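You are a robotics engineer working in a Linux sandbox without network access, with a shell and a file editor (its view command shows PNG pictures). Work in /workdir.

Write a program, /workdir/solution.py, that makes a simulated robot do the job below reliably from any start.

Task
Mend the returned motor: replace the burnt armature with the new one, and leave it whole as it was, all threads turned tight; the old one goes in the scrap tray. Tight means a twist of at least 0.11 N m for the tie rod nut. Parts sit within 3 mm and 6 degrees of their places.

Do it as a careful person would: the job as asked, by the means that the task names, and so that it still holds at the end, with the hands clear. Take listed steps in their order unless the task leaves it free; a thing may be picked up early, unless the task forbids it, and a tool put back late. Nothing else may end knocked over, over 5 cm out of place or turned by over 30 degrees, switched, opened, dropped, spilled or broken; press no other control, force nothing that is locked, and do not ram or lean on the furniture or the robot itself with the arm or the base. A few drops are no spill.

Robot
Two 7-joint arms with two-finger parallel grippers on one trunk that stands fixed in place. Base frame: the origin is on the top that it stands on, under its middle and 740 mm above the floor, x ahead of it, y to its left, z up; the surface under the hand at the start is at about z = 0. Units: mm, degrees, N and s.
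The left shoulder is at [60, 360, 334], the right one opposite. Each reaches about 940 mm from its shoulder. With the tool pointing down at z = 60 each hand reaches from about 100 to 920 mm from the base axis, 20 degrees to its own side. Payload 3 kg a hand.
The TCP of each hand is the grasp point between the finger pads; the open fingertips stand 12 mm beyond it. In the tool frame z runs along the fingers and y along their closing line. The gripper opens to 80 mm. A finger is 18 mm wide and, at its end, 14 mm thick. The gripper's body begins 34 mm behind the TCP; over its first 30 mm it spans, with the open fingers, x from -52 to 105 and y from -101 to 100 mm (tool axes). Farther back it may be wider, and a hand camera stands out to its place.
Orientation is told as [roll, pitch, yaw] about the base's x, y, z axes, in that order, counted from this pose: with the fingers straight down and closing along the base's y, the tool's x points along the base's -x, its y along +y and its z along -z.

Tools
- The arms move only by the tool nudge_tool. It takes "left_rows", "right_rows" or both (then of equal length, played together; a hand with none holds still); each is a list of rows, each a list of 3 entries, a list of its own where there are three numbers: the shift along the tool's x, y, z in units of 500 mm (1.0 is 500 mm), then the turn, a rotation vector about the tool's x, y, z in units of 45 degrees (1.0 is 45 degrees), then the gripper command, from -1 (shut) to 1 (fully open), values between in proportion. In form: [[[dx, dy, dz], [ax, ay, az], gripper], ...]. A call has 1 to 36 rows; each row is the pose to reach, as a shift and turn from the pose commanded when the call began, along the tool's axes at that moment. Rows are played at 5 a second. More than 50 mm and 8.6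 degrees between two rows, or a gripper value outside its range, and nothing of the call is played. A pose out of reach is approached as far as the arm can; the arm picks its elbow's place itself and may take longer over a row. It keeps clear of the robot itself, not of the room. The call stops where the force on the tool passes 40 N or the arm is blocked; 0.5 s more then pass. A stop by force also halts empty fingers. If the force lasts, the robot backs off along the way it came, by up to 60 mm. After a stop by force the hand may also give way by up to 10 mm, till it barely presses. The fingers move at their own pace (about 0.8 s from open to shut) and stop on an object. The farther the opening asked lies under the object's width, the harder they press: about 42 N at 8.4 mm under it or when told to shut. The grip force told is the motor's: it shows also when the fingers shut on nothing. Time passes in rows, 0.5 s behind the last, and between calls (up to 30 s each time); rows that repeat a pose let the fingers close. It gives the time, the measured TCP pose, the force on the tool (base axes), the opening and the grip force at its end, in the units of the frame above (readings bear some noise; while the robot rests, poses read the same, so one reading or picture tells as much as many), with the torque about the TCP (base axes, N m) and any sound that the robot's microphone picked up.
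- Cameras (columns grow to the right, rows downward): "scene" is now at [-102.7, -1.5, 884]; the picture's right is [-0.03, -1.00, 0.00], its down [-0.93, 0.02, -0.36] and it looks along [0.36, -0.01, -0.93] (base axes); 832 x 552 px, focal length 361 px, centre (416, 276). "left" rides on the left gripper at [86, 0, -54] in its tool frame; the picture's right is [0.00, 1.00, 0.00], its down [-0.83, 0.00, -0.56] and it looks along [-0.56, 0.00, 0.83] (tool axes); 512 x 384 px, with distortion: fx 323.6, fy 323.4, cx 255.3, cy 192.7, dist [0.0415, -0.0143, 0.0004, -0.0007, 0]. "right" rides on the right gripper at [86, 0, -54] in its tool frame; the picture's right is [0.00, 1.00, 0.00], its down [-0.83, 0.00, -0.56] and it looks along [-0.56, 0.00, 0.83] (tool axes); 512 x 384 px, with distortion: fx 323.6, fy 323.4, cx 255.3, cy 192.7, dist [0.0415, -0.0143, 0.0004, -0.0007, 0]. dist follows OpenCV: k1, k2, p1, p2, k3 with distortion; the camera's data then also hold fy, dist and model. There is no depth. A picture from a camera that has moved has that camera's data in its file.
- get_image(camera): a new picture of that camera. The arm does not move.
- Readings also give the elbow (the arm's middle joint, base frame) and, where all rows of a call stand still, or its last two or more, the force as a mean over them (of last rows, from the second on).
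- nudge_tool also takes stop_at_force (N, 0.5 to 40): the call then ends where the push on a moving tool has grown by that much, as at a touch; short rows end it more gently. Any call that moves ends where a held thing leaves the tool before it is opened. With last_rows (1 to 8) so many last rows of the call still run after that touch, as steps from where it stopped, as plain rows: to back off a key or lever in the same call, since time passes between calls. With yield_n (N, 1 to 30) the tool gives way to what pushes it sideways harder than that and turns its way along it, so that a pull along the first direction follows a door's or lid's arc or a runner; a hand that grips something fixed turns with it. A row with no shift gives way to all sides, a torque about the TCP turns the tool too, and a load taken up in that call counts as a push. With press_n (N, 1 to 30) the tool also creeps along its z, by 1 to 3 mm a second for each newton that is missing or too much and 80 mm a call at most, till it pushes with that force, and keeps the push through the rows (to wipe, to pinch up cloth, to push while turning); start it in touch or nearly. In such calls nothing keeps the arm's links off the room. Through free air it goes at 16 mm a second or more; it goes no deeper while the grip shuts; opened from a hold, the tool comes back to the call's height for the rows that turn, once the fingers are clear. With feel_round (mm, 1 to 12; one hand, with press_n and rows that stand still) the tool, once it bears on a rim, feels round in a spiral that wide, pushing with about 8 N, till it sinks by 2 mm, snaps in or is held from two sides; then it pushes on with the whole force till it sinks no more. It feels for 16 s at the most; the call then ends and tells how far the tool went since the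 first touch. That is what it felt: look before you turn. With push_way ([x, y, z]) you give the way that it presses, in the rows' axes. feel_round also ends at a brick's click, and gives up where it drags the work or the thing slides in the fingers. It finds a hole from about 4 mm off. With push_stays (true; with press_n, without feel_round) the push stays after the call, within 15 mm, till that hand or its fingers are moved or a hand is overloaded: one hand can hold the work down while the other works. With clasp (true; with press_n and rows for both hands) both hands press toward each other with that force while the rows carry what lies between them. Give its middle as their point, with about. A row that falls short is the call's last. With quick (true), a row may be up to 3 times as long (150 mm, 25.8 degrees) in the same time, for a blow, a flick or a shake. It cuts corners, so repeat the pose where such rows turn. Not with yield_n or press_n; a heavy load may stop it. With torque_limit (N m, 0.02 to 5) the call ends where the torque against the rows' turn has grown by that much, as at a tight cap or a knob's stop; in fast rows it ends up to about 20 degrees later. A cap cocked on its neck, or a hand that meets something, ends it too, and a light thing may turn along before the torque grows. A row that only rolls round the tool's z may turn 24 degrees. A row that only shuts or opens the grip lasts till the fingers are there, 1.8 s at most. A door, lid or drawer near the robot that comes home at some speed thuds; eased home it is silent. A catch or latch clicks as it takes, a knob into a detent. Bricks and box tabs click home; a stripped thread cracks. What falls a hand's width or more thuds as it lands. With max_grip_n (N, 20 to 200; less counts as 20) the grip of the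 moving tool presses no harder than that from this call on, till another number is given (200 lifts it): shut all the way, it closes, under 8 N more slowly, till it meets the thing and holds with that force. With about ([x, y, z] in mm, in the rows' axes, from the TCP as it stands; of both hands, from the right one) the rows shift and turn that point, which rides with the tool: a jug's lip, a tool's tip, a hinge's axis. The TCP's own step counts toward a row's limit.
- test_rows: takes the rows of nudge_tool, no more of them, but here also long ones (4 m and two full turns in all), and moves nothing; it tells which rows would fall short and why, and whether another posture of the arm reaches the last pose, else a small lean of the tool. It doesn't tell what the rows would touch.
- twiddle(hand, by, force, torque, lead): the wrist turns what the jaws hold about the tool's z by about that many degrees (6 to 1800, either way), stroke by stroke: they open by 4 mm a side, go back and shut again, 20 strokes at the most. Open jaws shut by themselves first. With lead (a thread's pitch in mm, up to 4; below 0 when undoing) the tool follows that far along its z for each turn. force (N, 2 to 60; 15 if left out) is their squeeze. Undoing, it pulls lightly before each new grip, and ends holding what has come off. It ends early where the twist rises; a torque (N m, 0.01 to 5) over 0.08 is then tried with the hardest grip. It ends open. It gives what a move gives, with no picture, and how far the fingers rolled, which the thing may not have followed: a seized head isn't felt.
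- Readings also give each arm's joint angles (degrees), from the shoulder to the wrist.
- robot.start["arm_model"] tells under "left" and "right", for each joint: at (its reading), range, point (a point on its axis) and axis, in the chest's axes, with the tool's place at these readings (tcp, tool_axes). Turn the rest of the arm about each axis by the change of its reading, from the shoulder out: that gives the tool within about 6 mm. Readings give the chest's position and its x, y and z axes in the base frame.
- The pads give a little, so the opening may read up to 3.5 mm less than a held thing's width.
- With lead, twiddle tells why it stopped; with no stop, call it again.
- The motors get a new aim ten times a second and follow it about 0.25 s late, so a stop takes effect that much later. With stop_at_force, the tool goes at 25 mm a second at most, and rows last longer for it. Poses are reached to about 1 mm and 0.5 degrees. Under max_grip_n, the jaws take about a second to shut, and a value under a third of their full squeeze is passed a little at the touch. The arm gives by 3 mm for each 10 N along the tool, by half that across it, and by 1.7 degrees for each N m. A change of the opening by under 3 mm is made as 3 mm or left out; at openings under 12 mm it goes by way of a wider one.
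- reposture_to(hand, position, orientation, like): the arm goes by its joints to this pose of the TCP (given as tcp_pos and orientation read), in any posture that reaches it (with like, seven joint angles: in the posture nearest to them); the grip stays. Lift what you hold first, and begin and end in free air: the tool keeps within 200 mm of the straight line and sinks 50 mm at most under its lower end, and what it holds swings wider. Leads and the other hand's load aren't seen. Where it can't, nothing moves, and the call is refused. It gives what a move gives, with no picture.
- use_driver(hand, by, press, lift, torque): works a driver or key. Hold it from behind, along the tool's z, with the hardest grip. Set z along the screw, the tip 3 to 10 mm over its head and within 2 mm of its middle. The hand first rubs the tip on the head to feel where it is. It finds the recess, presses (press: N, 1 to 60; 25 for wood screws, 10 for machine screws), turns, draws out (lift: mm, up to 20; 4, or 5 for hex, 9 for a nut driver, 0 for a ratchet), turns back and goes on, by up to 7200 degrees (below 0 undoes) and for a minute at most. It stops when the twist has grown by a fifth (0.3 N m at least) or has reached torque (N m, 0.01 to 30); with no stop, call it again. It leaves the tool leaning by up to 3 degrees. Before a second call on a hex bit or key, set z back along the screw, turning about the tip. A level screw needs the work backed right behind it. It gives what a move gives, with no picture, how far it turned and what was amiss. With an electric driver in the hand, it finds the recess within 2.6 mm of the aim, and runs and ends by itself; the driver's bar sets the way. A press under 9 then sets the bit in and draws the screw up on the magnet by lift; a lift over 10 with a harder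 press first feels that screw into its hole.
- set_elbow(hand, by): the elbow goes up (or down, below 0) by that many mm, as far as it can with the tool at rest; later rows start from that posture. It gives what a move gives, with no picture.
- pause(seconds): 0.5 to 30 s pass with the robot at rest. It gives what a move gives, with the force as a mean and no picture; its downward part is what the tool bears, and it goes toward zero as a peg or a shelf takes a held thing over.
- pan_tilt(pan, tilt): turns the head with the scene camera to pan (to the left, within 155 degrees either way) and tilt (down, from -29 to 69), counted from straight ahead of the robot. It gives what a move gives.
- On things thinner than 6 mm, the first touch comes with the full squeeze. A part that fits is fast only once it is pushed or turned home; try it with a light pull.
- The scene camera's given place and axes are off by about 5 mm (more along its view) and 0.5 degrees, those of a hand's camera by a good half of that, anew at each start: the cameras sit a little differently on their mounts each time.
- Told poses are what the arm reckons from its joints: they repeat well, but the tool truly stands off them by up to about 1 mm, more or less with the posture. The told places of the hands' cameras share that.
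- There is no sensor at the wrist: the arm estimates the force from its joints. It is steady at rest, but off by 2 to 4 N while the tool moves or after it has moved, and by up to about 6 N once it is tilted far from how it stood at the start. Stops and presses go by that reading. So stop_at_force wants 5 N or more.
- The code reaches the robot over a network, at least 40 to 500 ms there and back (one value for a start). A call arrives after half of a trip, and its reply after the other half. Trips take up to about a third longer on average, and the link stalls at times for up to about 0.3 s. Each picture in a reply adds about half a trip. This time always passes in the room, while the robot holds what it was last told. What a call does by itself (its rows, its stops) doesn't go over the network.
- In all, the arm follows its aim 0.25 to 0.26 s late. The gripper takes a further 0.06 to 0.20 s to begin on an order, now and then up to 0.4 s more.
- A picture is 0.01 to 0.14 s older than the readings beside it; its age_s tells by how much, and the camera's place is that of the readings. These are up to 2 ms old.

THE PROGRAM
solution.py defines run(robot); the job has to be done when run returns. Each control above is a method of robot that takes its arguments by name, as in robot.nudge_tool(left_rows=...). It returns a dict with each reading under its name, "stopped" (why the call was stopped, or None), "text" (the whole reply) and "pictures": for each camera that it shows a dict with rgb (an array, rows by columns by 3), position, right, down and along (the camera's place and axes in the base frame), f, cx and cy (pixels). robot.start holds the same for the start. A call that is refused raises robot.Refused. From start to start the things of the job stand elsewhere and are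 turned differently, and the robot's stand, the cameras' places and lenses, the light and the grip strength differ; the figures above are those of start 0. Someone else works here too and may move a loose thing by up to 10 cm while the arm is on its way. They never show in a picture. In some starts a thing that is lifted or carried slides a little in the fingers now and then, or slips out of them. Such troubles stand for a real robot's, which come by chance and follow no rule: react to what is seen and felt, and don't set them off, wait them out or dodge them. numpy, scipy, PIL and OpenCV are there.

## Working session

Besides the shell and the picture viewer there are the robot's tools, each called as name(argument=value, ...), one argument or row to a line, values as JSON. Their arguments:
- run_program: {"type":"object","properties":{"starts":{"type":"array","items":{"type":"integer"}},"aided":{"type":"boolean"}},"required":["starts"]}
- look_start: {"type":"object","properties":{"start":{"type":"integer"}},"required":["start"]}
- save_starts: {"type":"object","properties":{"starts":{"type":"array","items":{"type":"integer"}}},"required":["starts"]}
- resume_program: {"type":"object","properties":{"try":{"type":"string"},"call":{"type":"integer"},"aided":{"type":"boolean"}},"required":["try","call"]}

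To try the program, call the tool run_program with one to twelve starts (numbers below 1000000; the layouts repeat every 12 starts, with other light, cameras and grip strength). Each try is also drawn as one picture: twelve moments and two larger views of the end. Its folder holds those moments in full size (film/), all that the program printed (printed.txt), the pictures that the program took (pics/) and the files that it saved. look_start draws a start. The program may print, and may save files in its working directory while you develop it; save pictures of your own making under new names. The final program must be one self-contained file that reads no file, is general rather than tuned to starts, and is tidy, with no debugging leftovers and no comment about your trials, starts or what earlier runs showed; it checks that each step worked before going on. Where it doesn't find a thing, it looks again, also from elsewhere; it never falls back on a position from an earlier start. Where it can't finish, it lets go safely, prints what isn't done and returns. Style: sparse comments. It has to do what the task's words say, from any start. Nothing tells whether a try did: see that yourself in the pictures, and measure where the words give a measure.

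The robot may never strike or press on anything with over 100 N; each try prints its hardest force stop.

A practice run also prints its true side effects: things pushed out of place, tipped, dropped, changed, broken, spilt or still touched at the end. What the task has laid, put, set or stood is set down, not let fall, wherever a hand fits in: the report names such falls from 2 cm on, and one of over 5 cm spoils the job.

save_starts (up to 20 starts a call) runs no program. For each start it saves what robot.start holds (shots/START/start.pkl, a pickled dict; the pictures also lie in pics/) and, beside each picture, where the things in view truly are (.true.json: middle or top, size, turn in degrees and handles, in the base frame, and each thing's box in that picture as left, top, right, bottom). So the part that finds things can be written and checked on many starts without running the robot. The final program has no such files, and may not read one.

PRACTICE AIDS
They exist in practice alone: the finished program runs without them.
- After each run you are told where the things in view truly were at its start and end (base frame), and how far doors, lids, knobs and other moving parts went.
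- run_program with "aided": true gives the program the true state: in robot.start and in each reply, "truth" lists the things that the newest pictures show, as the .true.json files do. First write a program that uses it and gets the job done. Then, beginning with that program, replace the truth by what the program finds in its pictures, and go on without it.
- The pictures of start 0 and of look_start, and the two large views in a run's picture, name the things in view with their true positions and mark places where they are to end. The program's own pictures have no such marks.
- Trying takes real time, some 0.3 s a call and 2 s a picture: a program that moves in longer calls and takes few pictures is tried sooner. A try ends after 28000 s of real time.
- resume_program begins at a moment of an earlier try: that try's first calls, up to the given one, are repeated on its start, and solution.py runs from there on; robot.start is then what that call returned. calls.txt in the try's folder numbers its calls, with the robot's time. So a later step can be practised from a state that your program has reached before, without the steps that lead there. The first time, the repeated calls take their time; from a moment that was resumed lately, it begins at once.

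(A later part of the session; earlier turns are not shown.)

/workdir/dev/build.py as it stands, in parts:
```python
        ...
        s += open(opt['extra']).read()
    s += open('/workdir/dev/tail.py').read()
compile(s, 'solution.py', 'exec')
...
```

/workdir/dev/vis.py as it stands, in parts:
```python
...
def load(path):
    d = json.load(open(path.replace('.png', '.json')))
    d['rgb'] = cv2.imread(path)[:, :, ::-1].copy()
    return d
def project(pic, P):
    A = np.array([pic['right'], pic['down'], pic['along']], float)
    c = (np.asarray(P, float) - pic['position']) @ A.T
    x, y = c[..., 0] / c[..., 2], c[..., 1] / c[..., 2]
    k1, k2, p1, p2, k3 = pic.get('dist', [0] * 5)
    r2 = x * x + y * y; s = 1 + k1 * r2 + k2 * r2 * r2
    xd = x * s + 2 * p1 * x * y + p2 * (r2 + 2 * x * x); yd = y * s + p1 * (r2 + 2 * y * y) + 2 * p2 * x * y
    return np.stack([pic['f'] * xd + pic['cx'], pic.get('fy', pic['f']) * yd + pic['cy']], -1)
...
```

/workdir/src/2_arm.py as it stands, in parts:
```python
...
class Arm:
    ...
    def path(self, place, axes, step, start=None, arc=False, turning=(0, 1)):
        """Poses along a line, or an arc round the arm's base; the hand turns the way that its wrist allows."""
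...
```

```bash
cd /workdir; cat > dev/crop.py <<'EOF'
# usage: crop.py out cols r  file:x,y,z ...   (crops round a 3d point, rotated upright)
import sys; sys.path.insert(0,'/workdir/dev')
from vis import *
out,cols,r=sys.argv[1],int(sys.argv[2]),int(sys.argv[3]); ims=[]
for a in sys.argv[4:]:
    f,P=a.split(':'); p=load(f); u,v=project(p,np.array(P.split(','),float))
    im=cv2.copyMakeBorder(p['rgb'],r,r,r,r,0)[int(v):int(v)+2*r,int(u):int(u)+2*r]
    im=cv2.resize((255*(im/255.)**0.65).astype(np.uint8),(320,320),interpolation=cv2.INTER_CUBIC)[::-1,::-1,::-1].copy()
    cv2.putText(im,f.split('/')[-3][-7:]+' '+f.split('/')[-1][:5],(2,12),0,0.45,(0,255,255)); ims.append(im)
while len(ims)%cols: ims.append(0*ims[0])
cv2.imwrite(out,np.vstack([np.hstack(ims[i:i+cols]) for i in range(0,len(ims),cols)]))
EOF
A=""; for s in 0 7; do for f in $(ls runs/022_start$s/pics/*left.png | tail -5 | head -4); do A="$A $f:320,100,380"; done; done; python dev/crop.py /tmp/s.png 4 100 $A; sed -n '/STEP 5/,/CRASH/p' runs/022_start7/log.txt | grep "truth br\|truth burnt\|close_on\|feel" | cut -c1-140 | sed -n '1,22p'
```

```text
   L.feel([209.6   50.19 115.5 ]) -> False | #177 t366 p[209.8  50.2 115.1] ypr[-90.   0.   0.] e[ 0.2   0.01 -0.4 ] F[1.6 3.4 1.1] T0.08 ga
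   L.close_on(19) -> None | #178 t367 p[209.9  50.1 115.2] ypr[-90.   0.   0.] e[ 0.3  -0.09 -0.3 ] F[1.8 3.3 1.4] T0.07 gap 17.1/39 j[ 58  
   R.feel([320.    98.19 349.15]) -> False | #189 t395 p[319.7  98.4 348.9] ypr[-90.1 115.3  -0.3] e[-0.3   0.21 -0.25] F[ 1.   0.9 -3.7] T-
  R.close_on(30) -> None | #190 t396 p[320.1  98.6 349.8] ypr[-90.1 115.2   0.2] e[0.1  0.41 0.65] F[ 1.6  1.6 -3.6] T-0.02 gap 29.3/39 j[ 3
    L.feel([232.  -62.   11.5]) -> True | #201 t422 p[232.5 -62.3  13.3] ypr[120.1  -0.2   0. ] e[0. 0. 0.] F[ 0.   0.2 -0.5] T0.06 gap 17.1
   R.feel([320.    98.19 349.15]) -> False | #209 t444 p[320.2  98.1 349.3] ypr[-90.1 115.   -0.1] e[ 0.2  -0.09  0.15] F[ 1.   1.2 -5.7] T-
        truth brush ring [324.0, 92.0, 368.0] yaw -45.0 tilt 16
        truth brass spacer [320.0, 99.0, 389.0] yaw -91.0 tilt 0
        truth burnt armature [320.0, 99.0, 355.0] yaw -91.0 tilt 0
        truth brush ring [325.0, 92.0, 368.0] yaw -45.0 tilt 16
   L.feel([320.  100.  399.5]) -> False | #219 t462 p[320.1  99.6 398.8] ypr[-90.1   0.    0. ] e[ 0.1 -0.4 -0.7] F[0.6 1.7 0.4] T0.13 gap 2
   L.close_on(12) -> None | #220 t463 p[320.2  99.6 399. ] ypr[-90.1  -0.1   0. ] e[ 0.2 -0.4 -0.5] F[0.7 1.7 0.6] T0.13 gap 11.3/40 j[ 50  
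  L.feel([320.  100.  428.2]) -> False | #221 t467 p[320.1  99.9 428.8] ypr[-90.1  -0.1   0. ] e[ 0.1 -0.1  0.6] F[ 0.9  1.6 -0.6] T0.00 gap
    L.feel([ 328.  -134.    12.5]) -> False | #231 t486 p[ 327.9 -134.8   13.8] ypr[-0.2  0.1  0.1] e[-0.1 -0.8  1.3] F[1.4 3.8 3.6] T0.08 g
   R.feel([320.    98.19 349.15]) -> False | #239 t507 p[320.5  98.2 349.4] ypr[-90.1 115.    0.3] e[0.5  0.01 0.25] F[ 3.2 -0.7 -5.2] T0.09
        truth burnt armature [320.0, 99.0, 355.0] yaw -91.0 tilt 1
   L.feel([320. 100. 379.]) -> False | #249 t525 p[320.3  99.6 378.6] ypr[-90.3   0.   -0.2] e[ 0.3 -0.4 -0.4] F[0.7 1.7 0.8] T0.04 gap 58.3
   L.close_on(44) -> None | #250 t527 p[320.5  99.7 379.5] ypr[-90.2  -0.2   0. ] e[ 0.5 -0.3  0.5] F[3.9 2.1 1.5] T0.07 gap 43.8/39 j[ 53  
  L.feel([320.  100.  429.7]) -> False | #251 t533 p[320.2  99.8 429.4] ypr[-90.2  -0.2  -0.1] e[ 0.2 -0.2 -0.3] F[1.4 3.2 1.1] T-0.11 gap 4
    L.feel([ 292. -290.   14.]) -> True | #261 t553 p[ 292.2 -290.5   23.5] ypr[-150.1    0.     0. ] e[0. 0. 0.] F[ 1.6  2.4 -0.2] T0.07 ga
```

View /tmp/s.png

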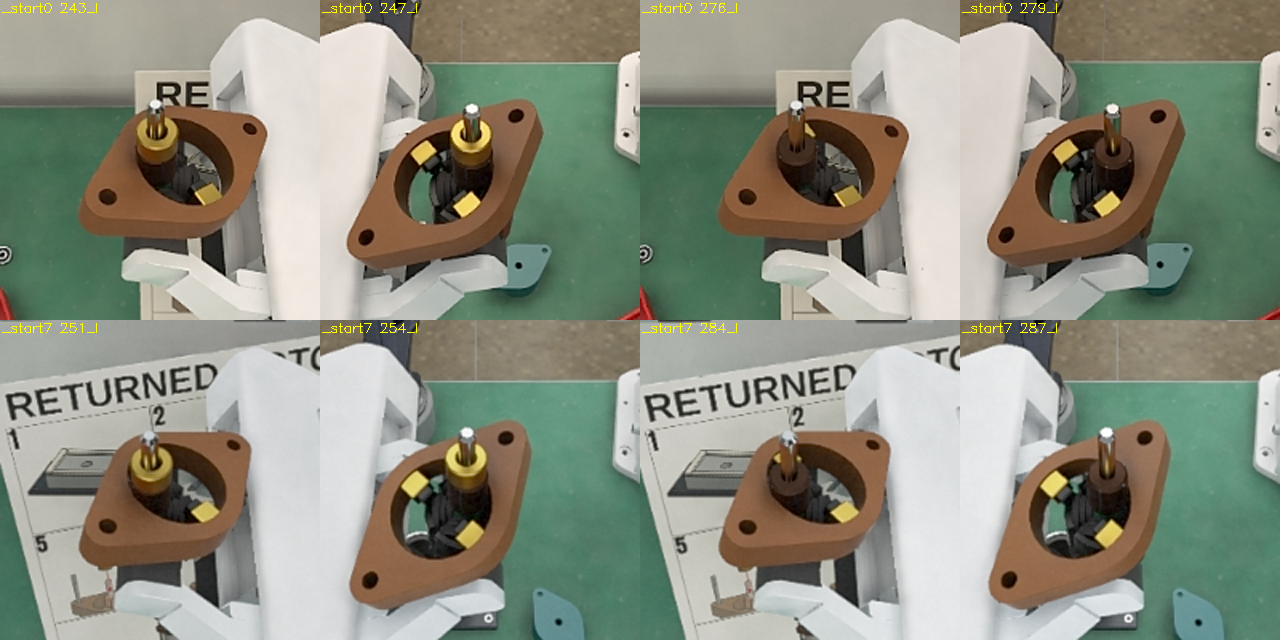

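```bash
cd /workdir && wc -l src/* dev/*.py && ls runs | tail -8
```

```text
  227 src/1_shapes.py
  223 src/2_arm.py
  155 src/3_bench.py
  429 src/4_job.py
  139 dev/base.py
   18 dev/build.py
   11 dev/crop.py
   29 dev/kin.py
   16 dev/sheet.py
  158 dev/tail.py
   24 dev/vis.py
 1429 total
020_start2
020_start7
021_start0
021_start2
021_start7
022_start0
022_start2
022_start7
```

```bash
cd /workdir && cat src/1_shapes.py
```

```text
"""Replaces the armature of the returned motor.

The left hand strips and rebuilds the motor. The right hand holds the old armature while its
bearing is pulled, lays it in the tray, and holds the new one upright for the left hand to take.
Units are mm, degrees and N, in the base frame.
"""
from collections import namedtuple

import cv2
import numpy as np
from scipy.spatial.transform import Rotation

UP = np.array([0.0, 0.0, 1.0])
DOWN_AXES = np.diag([-1.0, 1.0, -1.0])


def turn(yaw):
    return Rotation.from_euler('z', yaw, degrees=True).as_matrix()


def frame(yaw, pitch=0.0, roll=0.0):
    """Tool axes: fingers down, then pitched about their closing line, rolled and turned."""
    return Rotation.from_euler('ZXY', [yaw, roll, pitch], degrees=True).as_matrix() @ DOWN_AXES


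def along(yaw):
    return turn(yaw)[:, 0]


def direction(vector):
    return np.degrees(np.arctan2(vector[1], vector[0]))


def wrap(angle, period=360.0):
    return (angle + period / 2) % period - period / 2


def level(point, z):
    return np.array([point[0], point[1], z], float)


def apart(a, b):
    return np.hypot(a[0] - b[0], a[1] - b[1])


def ramp(value, zero, one):
    return np.clip((value - zero) / (one - zero), 0, 1)


# Shapes: convex pieces under the colour they show, with the long side along x and the foot at z = 0.

def post(radius, low, high, x=0.0):
    a = np.linspace(0, 2 * np.pi, 48, endpoint=False)
    return np.vstack([np.c_[x + radius * np.cos(a), radius * np.sin(a), 0 * a + z] for z in (low, high)])


def flange(radius, low, high):
    return np.vstack([post(radius, low, high), post(6, low, high, -ROD), post(6, low, high, ROD)])


def roller(radius, start, end):
    return post(radius, start, end)[:, ::-1] + CORE_RADIUS * UP


def block(length, width, high):
    return np.array([[x * length / 2, y * width / 2, z] for x in (-1, 1) for y in (-1, 1) for z in (0, high)])


ROD = 31.0
CORE_RADIUS = 15.0

# Marks are small round features, such as holes, that give the place more exactly than an outline.
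Shape = namedtuple('Shape', 'period layers marks', defaults=[()])
Fit = namedtuple('Fit', 'score place yaw')


def coloured(period, colour, pieces, marks=()):
    return Shape(period, [('solid', pieces), (colour, pieces)], marks)


def holes(radius, z, *offsets):
    return [('dark', post(radius, z, z, x)) for x in offsets]


NUT = coloured(0, 'red', [post(7.2, 0, 14)], holes(1.9, 14, 0))
SPACER = coloured(0, 'brass', [post(6, 0, 8)], holes(2.6, 8, 0))
BEARING = coloured(0, 'grey', [post(9.5, 0, 7)], holes(2.5, 7, 0))
RING = coloured(180, 'warm', [flange(22, 0, 12)], holes(2.8, 12, -ROD, ROD))
SHIELD = coloured(180, 'teal', [flange(22.5, 23, 27), post(22, 0, 27)], holes(2.8, 27, -ROD, ROD))
ARMATURE = Shape(360, [
    ('solid', [roller(2.5, -45, 55.7), roller(12, -17, 17.5), roller(15, -12.5, 12.5), roller(6.3, 17, 35.5)]),
    ('warm', [roller(6.3, 19.5, 35.5)])])
MOTOR = Shape(180, [('red', [post(7, 115, 129, -ROD), post(7, 115, 129, ROD)]),
                    ('teal', [flange(22.5, 111, 115), post(22, 88, 115)])], holes(1.9, 129, -ROD, ROD))
RODS = Shape(180, [('solid', [post(2, 110, 122, x) for x in (-ROD, ROD)])],
             [('solid', post(2, 110, 122, x)) for x in (-ROD, ROD)])
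STAND = coloured(180, 'grey', [block(104, 40, 35), block(148, 22, 4)])
TRAY = coloured(180, 'red', [block(170, 120, 30)])
BIN = Shape(180, [('solid', [block(160, 140, 70)])])
LEAFLET = Shape(360, [('solid', [np.array([[x, y, z] for y in (-210, 210) for x, z in ((0, 0), (42, 60), (90, 0))])])])

SEEN = 0.3
CLEAR_ROWS = 272  # lower down in a hand camera's picture are the fingers


class View:
    """A picture, split into colours by their hue relative to the green mat."""

    def __init__(self, picture, shift=0.0, rows=None):
        self.picture = picture
        self.origin = np.array(picture['position'], float) + shift
        self.axes = np.array([picture[key] for key in ('right', 'down', 'along')], float)
        light = np.log(cv2.GaussianBlur(np.asarray(picture['rgb'], np.float32), (0, 0), 0.7) + 4)
        hue = light[..., ::2] - light[..., 1:2]
        mat = np.array([-0.62, -0.31], np.float32)
        for spread in ((0.3, 0.2), (0.2, 0.08)):
            alike = (np.abs(hue - mat) < spread).all(-1)
            if alike.sum() > 2000:
                mat = np.median(hue[alike], axis=0)
        r, b = np.moveaxis(hue - mat, -1, 0)
        seen = np.zeros_like(r)
        seen[1:rows or -1, 1:-1] = 1
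        solid = ramp(np.maximum(abs(r) / 0.3, abs(b) / 0.13), 0.8, 1.6)
        bright = np.exp(light.max(-1))
        colours = dict(seen=1, solid=solid, mat=1 - solid, dark=1 - bright / np.median(bright),
                       red=ramp(r, 0.8, 1.7) * ramp(b, -0.3, -0.1),
                       teal=ramp(b, 0.08, 0.24) * ramp(r, 0.42, 0.25),
                       warm=ramp(r, 0.45, 0.85) * ramp(b, 0.02, -0.1),
                       brass=ramp(r, 0.2, 0.5) * ramp(b, -0.25, -0.6),
                       grey=solid * ramp(r, 1.0, 0.8) * ramp(b, -0.15, 0.0))
        self.colours = {name: seen * share for name, share in colours.items()}

    def project(self, points):
        x, y, depth = np.moveaxis((points - self.origin) @ self.axes.T, -1, 0)
        x, y = x / np.maximum(depth, 1), y / np.maximum(depth, 1)
        k1, k2, p1, p2, _ = self.picture.get('dist', [0] * 5)
        r2 = np.minimum(x * x + y * y, 2)
        scale = 1 + k1 * r2 + k2 * r2 * r2
        u = x * scale + 2 * p1 * x * y + p2 * (r2 + 2 * x * x)
        v = y * scale + 2 * p2 * x * y + p1 * (r2 + 2 * y * y)
        f = self.picture['f']
        return (np.float32(f * u + self.picture['cx']), np.float32(self.picture.get('fy', f) * v + self.picture['cy']))

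    def sample(self, colour, points):
        return cv2.remap(self.colours[colour], *self.project(points), cv2.INTER_LINEAR)

    def cast(self, points, z):
        """Where the points appear to lie on the level z."""
        rays = points - self.origin
        return self.origin + rays * (z - self.origin[2]) / rays[:, 2:]

    def match(self, shape, place, yaws, reach, cell, blur, possible=None):
        """Slides the shape's outlines over a plan of the picture; a perfect fit scores 1."""
        corners = np.vstack([piece for _, pieces in shape.layers for piece in pieces])
        z = place[2] + corners[:, 2].mean()
        outlines = [[[(self.cast(piece @ turn(yaw).T + place, z) - place)[:, :2] / cell for piece in pieces]
                     for _, pieces in shape.layers] for yaw in yaws]
        half = int(max(abs(piece).max() for o in outlines for pieces in o for piece in pieces) + 4 * blur / cell) + 2
        slide = int(reach / cell) + 1
        steps = np.arange(-half - slide, half + slide + 1) * cell
        plane = np.stack([*np.meshgrid(steps + place[0], steps + place[1]), np.full((len(steps),) * 2, z)], -1)
        plans = [self.sample(colour, plane) for colour, _ in shape.layers]
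        scores = np.ones((len(yaws), 2 * slide + 1, 2 * slide + 1), np.float32)
        for score, outline in zip(scores, outlines):
            for plan, pieces in zip(plans, outline):
                mask = np.zeros((2 * half + 1,) * 2, np.uint8)
                for piece in pieces:
                    cv2.fillConvexPoly(mask, cv2.convexHull(np.int32(np.round((piece + half) * 16))), 1, shift=4)
                mask = np.float32(mask)
                kernel = -cv2.Laplacian(cv2.GaussianBlur(mask, (0, 0), blur / cell), -1)
                fit = cv2.matchTemplate(plan, kernel / (kernel * mask).sum(), cv2.TM_CCORR)
                score *= np.maximum(fit, 1e-3) ** (1 / len(plans))
        if possible:
            scores *= possible(plane[half:-half, half:-half])
        k, v, u = np.unravel_index(scores.argmax(), scores.shape)
        shift = np.array([summit(scores[k, v]) - slide, summit(scores[k, :, u]) - slide, 0]) * cell
        yaw = np.interp(summit(scores.max((1, 2))), np.arange(len(yaws)), yaws)
        return Fit(float(scores[k, v, u]), place + shift, yaw)

    def pixel(self, place):
        return np.linalg.norm(place - self.origin) / self.picture['f']

    def search(self, shape, place, reach, possible=None):
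        """Looks for the shape, turned any way, within reach of a place."""
        cell = max(1.0, self.pixel(place))
        fit = self.match(shape, place, np.arange(0, shape.period or 1, 8.0), reach, cell, 2 * cell, possible)
        return self.refine(shape, fit.place, fit.yaw, 6 * cell)

    def refine(self, shape, place, yaw, reach=6.0):
        pixel = self.pixel(place + shape.layers[0][1][0][:, 2].max() * UP)
        yaws = yaw + (np.arange(-8, 9, 2.0) if shape.period else np.zeros(1))
        return self.match(shape, np.array(place, float), yaws, reach, pixel, 3 * pixel)

    def pinpoint(self, shape, fit):
        """Corrects the fit of an outline by the shape's marks."""
        spots = []
        for colour, piece in shape.marks:
            spot = turn(fit.yaw) @ piece.mean(0)
            pixel = self.pixel(fit.place + spot)
            mark = Shape(0, [(colour, [piece - level(piece.mean(0), 0)])])
            start = fit.place + level(spot, 0)
            found = self.match(mark, start, [0.0], 3.0, pixel / 3, 1.5 * pixel)
            if found.score < 0.12:
                return fit
            spots.append(found.place)
        if not spots:
            return fit
        line = spots[-1] - spots[0]
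        return Fit(fit.score, np.mean(spots, 0), fit.yaw + (line.any() and wrap(direction(line) - fit.yaw, 180)))

    def locate(self, shape, guess, reach):
        fit = self.refine(shape, guess.place, guess.yaw, reach)
        return self.pinpoint(shape, self.refine(shape, fit.place, fit.yaw))


def mean_fit(fits, shape):
    first, second = fits[0], fits[-1]
    yaw = first.yaw + wrap(second.yaw - first.yaw, shape.period or 360) / 2
    return Fit(min(first.score, second.score), (first.place + second.place) / 2, yaw)


def summit(values):
    i = int(np.argmax(values))
    if not 0 < i < len(values) - 1:
        return i
    before, top, after = values[i - 1:i + 2]
    return i + 0.5 * (after - before) / max(2 * top - before - after, 1e-9)
```

```bash
cd /workdir && cat src/2_arm.py
```

```text
class Mishap(Exception):
    """A step went wrong; another go at it may succeed."""


class Slipped(Mishap):
    """The held thing left the fingers."""


def hand_points(opening):
    """Points on the fingers, body and camera of a hand, in the tool frame."""
    fingers = [[x, side * (opening / 2 + share * width), z]
               for z, width in ((12, 14), (0, 14), (-12, 24), (-24, 38)) for x in (-9, 9)
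               for side in (-1, 1) for share in (0, 0.5, 1)]
    body = [[x, y, z] for x in np.linspace(-50, 50, 6) for y in np.linspace(-101, 101, 11) for z in (-35, -100)
            if z == -35 or abs(x) == 50 or abs(y) == 101]
    camera = [[x, y, z] for x in (78, 105) for y in (-25, 0, 25) for z in (-40, -80)]
    return np.array(fingers + body + camera, float)


class Arm:
    """Moves one hand to poses in the base frame, keeping track of the pose last commanded."""

    def __init__(self, rig, name, side):
        self.rig, self.name, self.side = rig, name, side
        self.base = np.array([60.0, 360.0 * side, 0.0])
        self.rest, self.gate = np.array([10.0, 920.0 * side, 400.0]), np.array([400.0, 460.0 * side, 380.0])
        self.hub = np.array([270.0, -60.0, 330.0]) if side > 0 else self.gate
        self.grip = self.gap / 40 - 1
        self.load, self.foot, self.skew, self.hang = None, None, 0.0, 0.0
        self.camera_shift = np.zeros(3)
        self.resync()

    def reading(self, key):
        return np.array(self.rig.readings[f'{self.name}_{key}'], float)

    @property
    def place(self):
        return self.reading('tcp_pos')

    @property
    def axes(self):
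        return Rotation.from_euler('xyz', self.reading('orientation'), degrees=True).as_matrix() @ DOWN_AXES

    @property
    def yaw(self):
        return direction(np.cross(self.axes[:, 1], UP))

    @property
    def gap(self):
        return float(self.reading('finger_gap'))

    @property
    def wrist(self):
        """The last joint's angle off the middle of its range."""
        return self.side * (self.reading('joint angles')[6] + 45)

    def twist(self, place, yaw):
        """About what the wrist reads at this place and yaw, for a hand that points down."""
        out = np.asarray(place) - self.base
        return wrap(yaw - np.degrees(np.arctan2(out[..., 1], out[..., 0])) + 45 * self.side)

    def ease(self, places, yaw, axes):
        """How far a pose keeps from the limits of the arm's comfortable range."""
        wrist = places - 210 * axes[:, 2] - self.base
        reach = np.hypot(wrist[..., 0], wrist[..., 1])
        return np.minimum.reduce([reach - 290, 780 - reach, 135 - abs(self.twist(places, yaw))])

    def can_follow(self, poses):
        reply = self.rig.call('test_rows', **self.rows(poses[::-(len(poses) // 36 + 1)][::-1]))
        return f'{self.name} hand would fall short' not in reply

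    def resync(self, mm=0.4, degrees=0.2):
        self.aim, self.aim_axes = self.place, self.axes
        self.doubt = np.diag([mm ** 2] * 3 + [np.radians(degrees) ** 2] * 3)

    def track(self, place, axes, free):
        """Filters the commanded pose, which is never told, from the readings after free moves."""
        carry = np.eye(6)
        carry[:3, 3:] = np.cross(place - self.aim, np.eye(3))
        self.doubt = carry @ self.doubt @ carry.T + np.diag([1e-3] * 3 + [1e-8] * 3)
        far = np.linalg.norm(place - self.aim) > 8 or np.trace(axes.T @ self.aim_axes) < 2.99
        self.aim, self.aim_axes = place, axes
        if free and far:
            miss = np.r_[self.place - place, Rotation.from_matrix(self.axes @ axes.T).as_rotvec()]
            if np.linalg.norm(miss[:3]) > 5 or np.linalg.norm(miss[3:]) > 0.04:
                self.resync()
                raise Mishap(f'the {self.name} hand fell short of its aim')
            gain = self.doubt @ np.linalg.inv(self.doubt + np.diag([0.3] * 3 + [np.radians(0.3) ** 2] * 3))
            change = gain @ miss
            self.doubt -= gain @ self.doubt
            self.aim, self.aim_axes = place + change[:3], Rotation.from_rotvec(change[3:]).as_matrix() @ axes

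    def path(self, place, axes, step, start=None, arc=False, turning=(0, 1)):
        """Poses along a line, or an arc round the arm's base; the hand turns the way that its wrist allows."""
        origin, origin_axes = start or (self.aim, self.aim_axes)
        first, last = (Rotation.from_matrix(a @ DOWN_AXES).as_euler('ZXY', degrees=True) for a in (origin_axes, axes))
        change = wrap(last - first)
        swing = wrap(direction(place - self.base) - direction(origin - self.base))
        if abs(change[0]) > 10:
            twist = self.wrist + wrap(self.twist(origin, first[0]) - self.wrist)
            change[0] = self.twist(place, last[0]) - twist + swing
        swing *= arc
        way = turn(-swing) @ (place - self.base) + self.base - origin
        length = np.hypot(np.linalg.norm(way), np.radians(swing) * max(apart(p, self.base) for p in (origin, place)))
        count = int(max(length / step, abs(change).sum() / 8 / np.ptp(turning))) + 1
        limit = [max(430, origin[0], place[0]), np.inf, np.inf]
        return [(np.minimum(self.base + turn(share * swing) @ (origin + share * way - self.base), limit),
                 frame(*(first + ramp(share, *turning) * change)[[0, 2, 1]]))
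                for share in np.arange(1, count + 1) / count]

    def rows(self, poses):
        back, rows, spin = self.aim_axes.T, [], np.zeros(3)
        for place, axes in poses:
            last, spin = spin, Rotation.from_matrix(back @ axes).as_rotvec(degrees=True)
            if np.linalg.norm(spin - last) > 180:
                spin *= 1 - 360 / np.linalg.norm(spin)
            rows.append([(back @ (place - self.aim) / 500).tolist(), (spin / 45).tolist(), self.grip])
        return {f'{self.name}_rows': rows}

    def play(self, poses, free=True, **options):
        """Tells whether a touch that was asked for ended the move."""
        for i in range(0, len(poses), 36):
            batch = poses[i:i + 36]
            reply = self.rig.call('nudge_tool', **self.rows(batch), **options)
            stopped = reply['stopped']
            if stopped and 'left the tool' in stopped:
                raise Slipped(f'it slipped out of the {self.name} hand')
            if stopped and options:
                return True
            if stopped:
                raise Mishap(f'the {self.name} hand met something')
            if 'out of reach' in reply['text']:
                self.resync()
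            self.track(*batch[-1], free)
        return False

    def move(self, place, axes=None, step=35.0, free=True):
        self.play(self.path(np.array(place, float), self.aim_axes if axes is None else axes, step), free)

    def rise(self, z, step=20.0):
        if z > self.aim[2]:
            self.move(level(self.aim, z), step=step)

    def roll(self, angle, pitch=0.0, step=22.0, **options):
        """Turns the hand clockwise about its own axis, advancing as on a thread of this pitch."""
        angles = np.linspace(0, angle, int(abs(angle) / step) + 2)[1:]
        return self.play([(self.aim + self.aim_axes[:, 2] * pitch * a / 360, self.aim_axes @ turn(a)) for a in angles],
                         False, **options)

    def wandered(self):
        """The arm picks its elbow's place itself, and drifts into twisted postures."""
        return abs(self.reading('joint angles')[[2, 4]]).max() > 40

    def reposture(self, place, yaw=None):
        """Goes by the joints to a pose in free air, ending with the elbow above the line to the hand."""
        yaw = -self.twist(place, 0) if yaw is None else yaw
        like = [-self.side * direction(place - self.base), 0, 0, 120, 0, 60, self.side * self.twist(place, yaw) - 45]
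        reply = self.rig.call('reposture_to', hand=self.name, position=place.tolist(),
                              orientation=[0, 0, float(wrap(yaw))], like=[float(angle) for angle in like])
        self.resync()
        if reply['stopped']:
            raise Mishap(f'the {self.name} hand met something')

    def feel(self, place, force=7.0, step=2.0):
        """Creeps toward a place and tells whether something stopped the hand."""
        return self.play(self.path(np.array(place, float), self.aim_axes, step), False, stop_at_force=force)

    def settle(self, place, axes, point):
        """Brings a point of the tool to a place, coming down anew until the joints' stiction is made up for."""
        aim = place - axes @ point
        for _ in range(6):
            self.play(self.path(aim + 6 * UP, axes, 10) + self.path(aim, axes, 2, (aim + 6 * UP, axes)), False)
            miss = place - self.place - self.axes @ point
            if np.hypot(*miss[:2]) < 0.25:
                break
            aim = aim + 0.8 * miss

    def jaws(self, opening):
        self.grip = float(np.clip(opening / 40 - 1, -1, 1))
        self.rig.call('nudge_tool', **self.rows([(self.aim, self.aim_axes)]))

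    def close_on(self, width, slack=2.5):
        self.jaws(0)
        if not width - 1 - slack < self.gap < width + slack:
            raise Mishap(f'the {self.name} hand closed to {self.gap:.0f} mm on a thing of {width:.0f} mm')

    def hold(self, name, fit):
        """Notes where the foot of the gripped thing lies in the tool frame; the jaws have centred it."""
        self.load, self.skew = name, self.yaw - fit.yaw
        self.foot = self.axes.T @ (fit.place - self.place) * [1, 0, 1]
        self.hang = self.place[2] - fit.place[2]

    def release(self, opening):
        self.jaws(opening)
        self.load, self.hang = None, 0.0

    def twiddle(self, **arguments):
        reply = self.rig.call('twiddle', hand=self.name, **arguments)
        self.grip = -1.0 if self.reading('finger_force') > 5 else self.gap / 40 - 1
        return reply['stopped'] or ''

    def look(self):
        picture = self.rig.call('get_image', camera=self.name)['pictures'][self.name]
        return View(picture, self.axes @ self.camera_shift, CLEAR_ROWS)


class Rig:
    def __init__(self, robot):
        self.robot, self.readings = robot, dict(robot.start)
        self.left, self.right = Arm(self, 'left', 1), Arm(self, 'right', -1)

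    def call(self, control, **arguments):
        try:
            reply = getattr(self.robot, control)(**arguments)
        except self.robot.Refused as refusal:
            raise Mishap(f'{control} was refused: {refusal}') from None
        self.readings.update(reply)
        if reply.get('stopped') or control == 'twiddle':
            self.left.resync()
            self.right.resync()
        return reply
```

```bash
cd /workdir && cat src/3_bench.py
```

```text
def box_distance(*beyond):
    """Signed distance to a box, from how far a point lies beyond each pair of its faces."""
    return np.sqrt(sum(np.maximum(b, 0) ** 2 for b in beyond)) + np.minimum(np.maximum.reduce(beyond), 0)


class Grasp(namedtuple('Grasp', 'site width opening yaw pitch roll cost', defaults=[0.0] * 4)):
    """A way to hold a thing; the TCP's site and the hand's yaw are counted in the thing's own frame."""

    def pose(self, place, yaw):
        return place + turn(yaw) @ self.site, frame(yaw + self.yaw, self.pitch, self.roll)


def armature_grasps():
    """Ways to pick a lying armature out of a tight place; the skew ones straighten it as the jaws shut."""
    grasps = []
    sites = ((0, 30, 20, 0.6, 0), (31, 12.5, 20, 0.7, 4), (-36, 5, 30, 0.95, 8), (47, 5, 30, 0.75, 11))
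    for site, width, most_skew, widening, cost in sites:
        for skew in range(-most_skew, most_skew + 1, 10):
            opening = width + 14 + widening * abs(skew)
            for yaw in (skew, skew + 180):
                for pitch, roll in ((0, 0), (0, -12), (0, 12), (-15, 0), (15, 0)):
                    height = 17.5 + abs(roll) / 75 * (opening / 2 + 14) + abs(pitch) / 10
                    grasps.append(Grasp(np.array([site, 0, height]), width, opening, yaw, pitch, roll,
                                        cost + abs(skew) / 8 + abs(roll) / 3 + abs(pitch) / 6))
    return grasps


class Bench:
    """Where the things stand, and how much room they leave."""

    # Each thing's bulk, as boxes of length, width and height.
    BULK = {'motor': [(146, 98, 6), (98, 70, 36), (76, 46, 130)], 'stand': [(104, 40, 36), (148, 22, 7)],
            'tray': [(172, 122, 30)], 'left bin': [(170, 160, 70)], 'right bin': [(170, 160, 70)],
            'armature': [(112, 8, 19), (72, 14, 22), (36, 30, 30)],
            'shield': [(74, 45, 27)], 'ring': [(74, 44, 12)], 'bearing': [(19, 19, 7)], 'spacer': [(12, 12, 8)],
            'first nut': [(15, 15, 14)], 'second nut': [(15, 15, 14)]}
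    UNKNOWN = [(40, 40, 40)]

    def __init__(self):
        self.things = {}

    def room(self, points, without=()):
        """The least distance from the points (last axis but one) to anything on the bench."""
        x, y, z = np.moveaxis(np.float32(points), -1, 0)
        from_bases = np.hypot(x - 60, abs(y) - 360)
        gaps = np.minimum.reduce([np.hypot(x, y) - 55, from_bases - 85, 600 - x,
                                  box_distance(from_bases - 120, 240 - z, z - 430)])
        for name, fit in self.things.items():
            if name in without:
                continue
            c, s, _ = map(float, along(fit.yaw))
            dx, dy = x - float(fit.place[0]), y - float(fit.place[1])
            u, v = c * dx + s * dy, abs(c * dy - s * dx)
            if name == 'leaflet':
                gaps = np.minimum(gaps, box_distance(np.maximum(0.57 * z - 0.82 * u, z - 270), -u, v - 215) - 5)
            else:
                for length, width, height in self.BULK.get(name, self.UNKNOWN):
                    gaps = np.minimum(gaps, box_distance(abs(u) - length / 2, v - width / 2, z - height))
        return gaps.min(-1)

    def vacant(self, places, name):
        return self.room(places[..., None, :] * [1, 1, 0] + 8 * UP, [name]) > 0

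    def hand_room(self, places, axes, opening, without=()):
        return self.room(np.asarray(places)[..., None, :] + hand_points(opening) @ axes.T, without)

    def merit(self, arm, grasp, places, yaw, without=()):
        """Rates a grasp of a thing that lies at these places; below 0 it is too tight or too awkward."""
        tool, axes = grasp.pose(places, yaw)
        ease = arm.ease(tool, yaw + grasp.yaw, axes)
        room = self.hand_room(tool, axes, grasp.opening, without)
        return np.minimum(room, 20) + np.minimum(ease, 15) / 3 - 5 - grasp.cost

    def reaches(self, arm, place, axes):
        poses = self.route(arm, place + 45 * UP, axes)
        return poses is not None and arm.can_follow(poses + [(place, axes)])

    def best_grasp(self, arm, grasps, name):
        fit = self.things[name]
        merits = np.array([self.merit(arm, grasp, fit.place, fit.yaw, [name]) for grasp in grasps])
        for i in np.argsort(-merits, kind='stable')[:8]:
            if merits[i] > -15 and self.reaches(arm, *grasps[i].pose(fit.place, fit.yaw)):
                return grasps[i]
        raise Mishap(f'the hand has no room to take the {name}')

    def free_spots(self, name, uses, keep_clear=None):
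        """Places and turns for a thing, the best first, at which each (arm, grasp) of uses can handle it."""
        grid = np.array([[x, y, 0] for x in range(100, 470, 12) for y in range(-290, 320, 12)], float)
        length, width, height = np.max(self.BULK[name], 0)
        outline = np.array([[x * length / 2, y * width / 2, 1] for x in np.linspace(-1, 1, 7) for y in (-1, 0, 1)])
        spin = self.room(grid[:, None] + post(115, 190, 190)[:48:2]) - 5
        spin = np.minimum(spin, (np.hypot(grid[:, 0] - 60, grid[:, 1] + 360) - 230) / 3)
        near = np.hypot(*(grid - self.things['motor'].place)[:, :2].T) / 50
        if keep_clear is not None:
            low = keep_clear[keep_clear[:, 2] < height + 10]
            spin = np.minimum(spin, np.linalg.norm((grid[:, None] - low)[..., :2], axis=-1).min(1) - length / 2)
        yaws, scores = range(0, 360, 30), []
        for yaw in yaws:
            around = self.room(grid[:, None] + outline @ turn(yaw).T, [name]) - 15
            merits = [self.merit(arm, grasp, grid, yaw, [name]) for arm, grasp in uses]
            scores.append(np.minimum.reduce(merits + [around, spin]) - near)
        return [Fit(scores[k][i], grid[i], yaws[k])
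                for k, i in zip(*np.unravel_index(np.argsort(-np.array(scores), None)[:400], np.shape(scores)))]

    def spin_height(self, place, least):
        """The lowest height at which a hand can turn all the way round over a place, if there is one."""
        for z in least + np.arange(0, 150, 15):
            if min(self.hand_room(level(place, z), frame(yaw), 60) for yaw in range(0, 360, 30)) > 15:
                return z
        return None

    def route(self, arm, place, axes):
        """A way up, across and down, as low as is clear for the hand and what hangs from it; None if none is."""
        points = np.vstack([hand_points(arm.gap), post(38, arm.hang, arm.hang)[:48:4] if arm.hang else np.zeros(3)])
        routes = []
        for z in np.arange(max(place[2], min(arm.aim[2], 150)), max(place[2], 400) + 1, 25):
            start, end = level(arm.aim, max(z, arm.aim[2])), level(place, z)
            for turning in ((0, 1), (0.5, 1), (0, 0.5), (0.35, 0.65)):
                poses = arm.path(end, axes, 35, (start, arm.aim_axes), True, turning)
                room = self.room(np.array([p + points @ a.T for p, a in poses])).min()
                if start[2] > arm.aim[2] + 1:
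                    poses = arm.path(start, arm.aim_axes, 25) + poses
                if z > place[2] + 1:
                    poses += arm.path(place, axes, 25, poses[-1])
                routes.append((min(room, 25) - z / 100, poses))
        routes.sort(key=lambda route: -route[0])
        return next((poses for merit, poses in routes[:6] if merit > -8 and arm.can_follow(poses)), None)

    def cross(self, arm, place, axes):
        poses = self.route(arm, place, axes)
        if not poses:
            raise Mishap(f'the {arm.name} hand finds no way to its aim')
        arm.play(poses)

    def enter(self, arm):
        """Readies an arm for work on the bench."""
        if apart(arm.aim, arm.rest) < 50:
            arm.reposture(arm.gate)
            if arm.hub is not arm.gate:
                arm.reposture(arm.hub)
        elif arm.wandered():
            self.cross(arm, arm.hub, frame(-arm.twist(arm.hub, 0)))
            arm.reposture(arm.hub)

    def travel(self, arm, place, axes):
        if apart(arm.aim, place) > 70:
            self.enter(arm)
        self.cross(arm, place, axes)

    def retire(self, arm):
        if apart(arm.aim, arm.rest) > 50:
            self.cross(arm, arm.gate, frame(-arm.twist(arm.gate, 0)))
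            arm.reposture(arm.rest)
```

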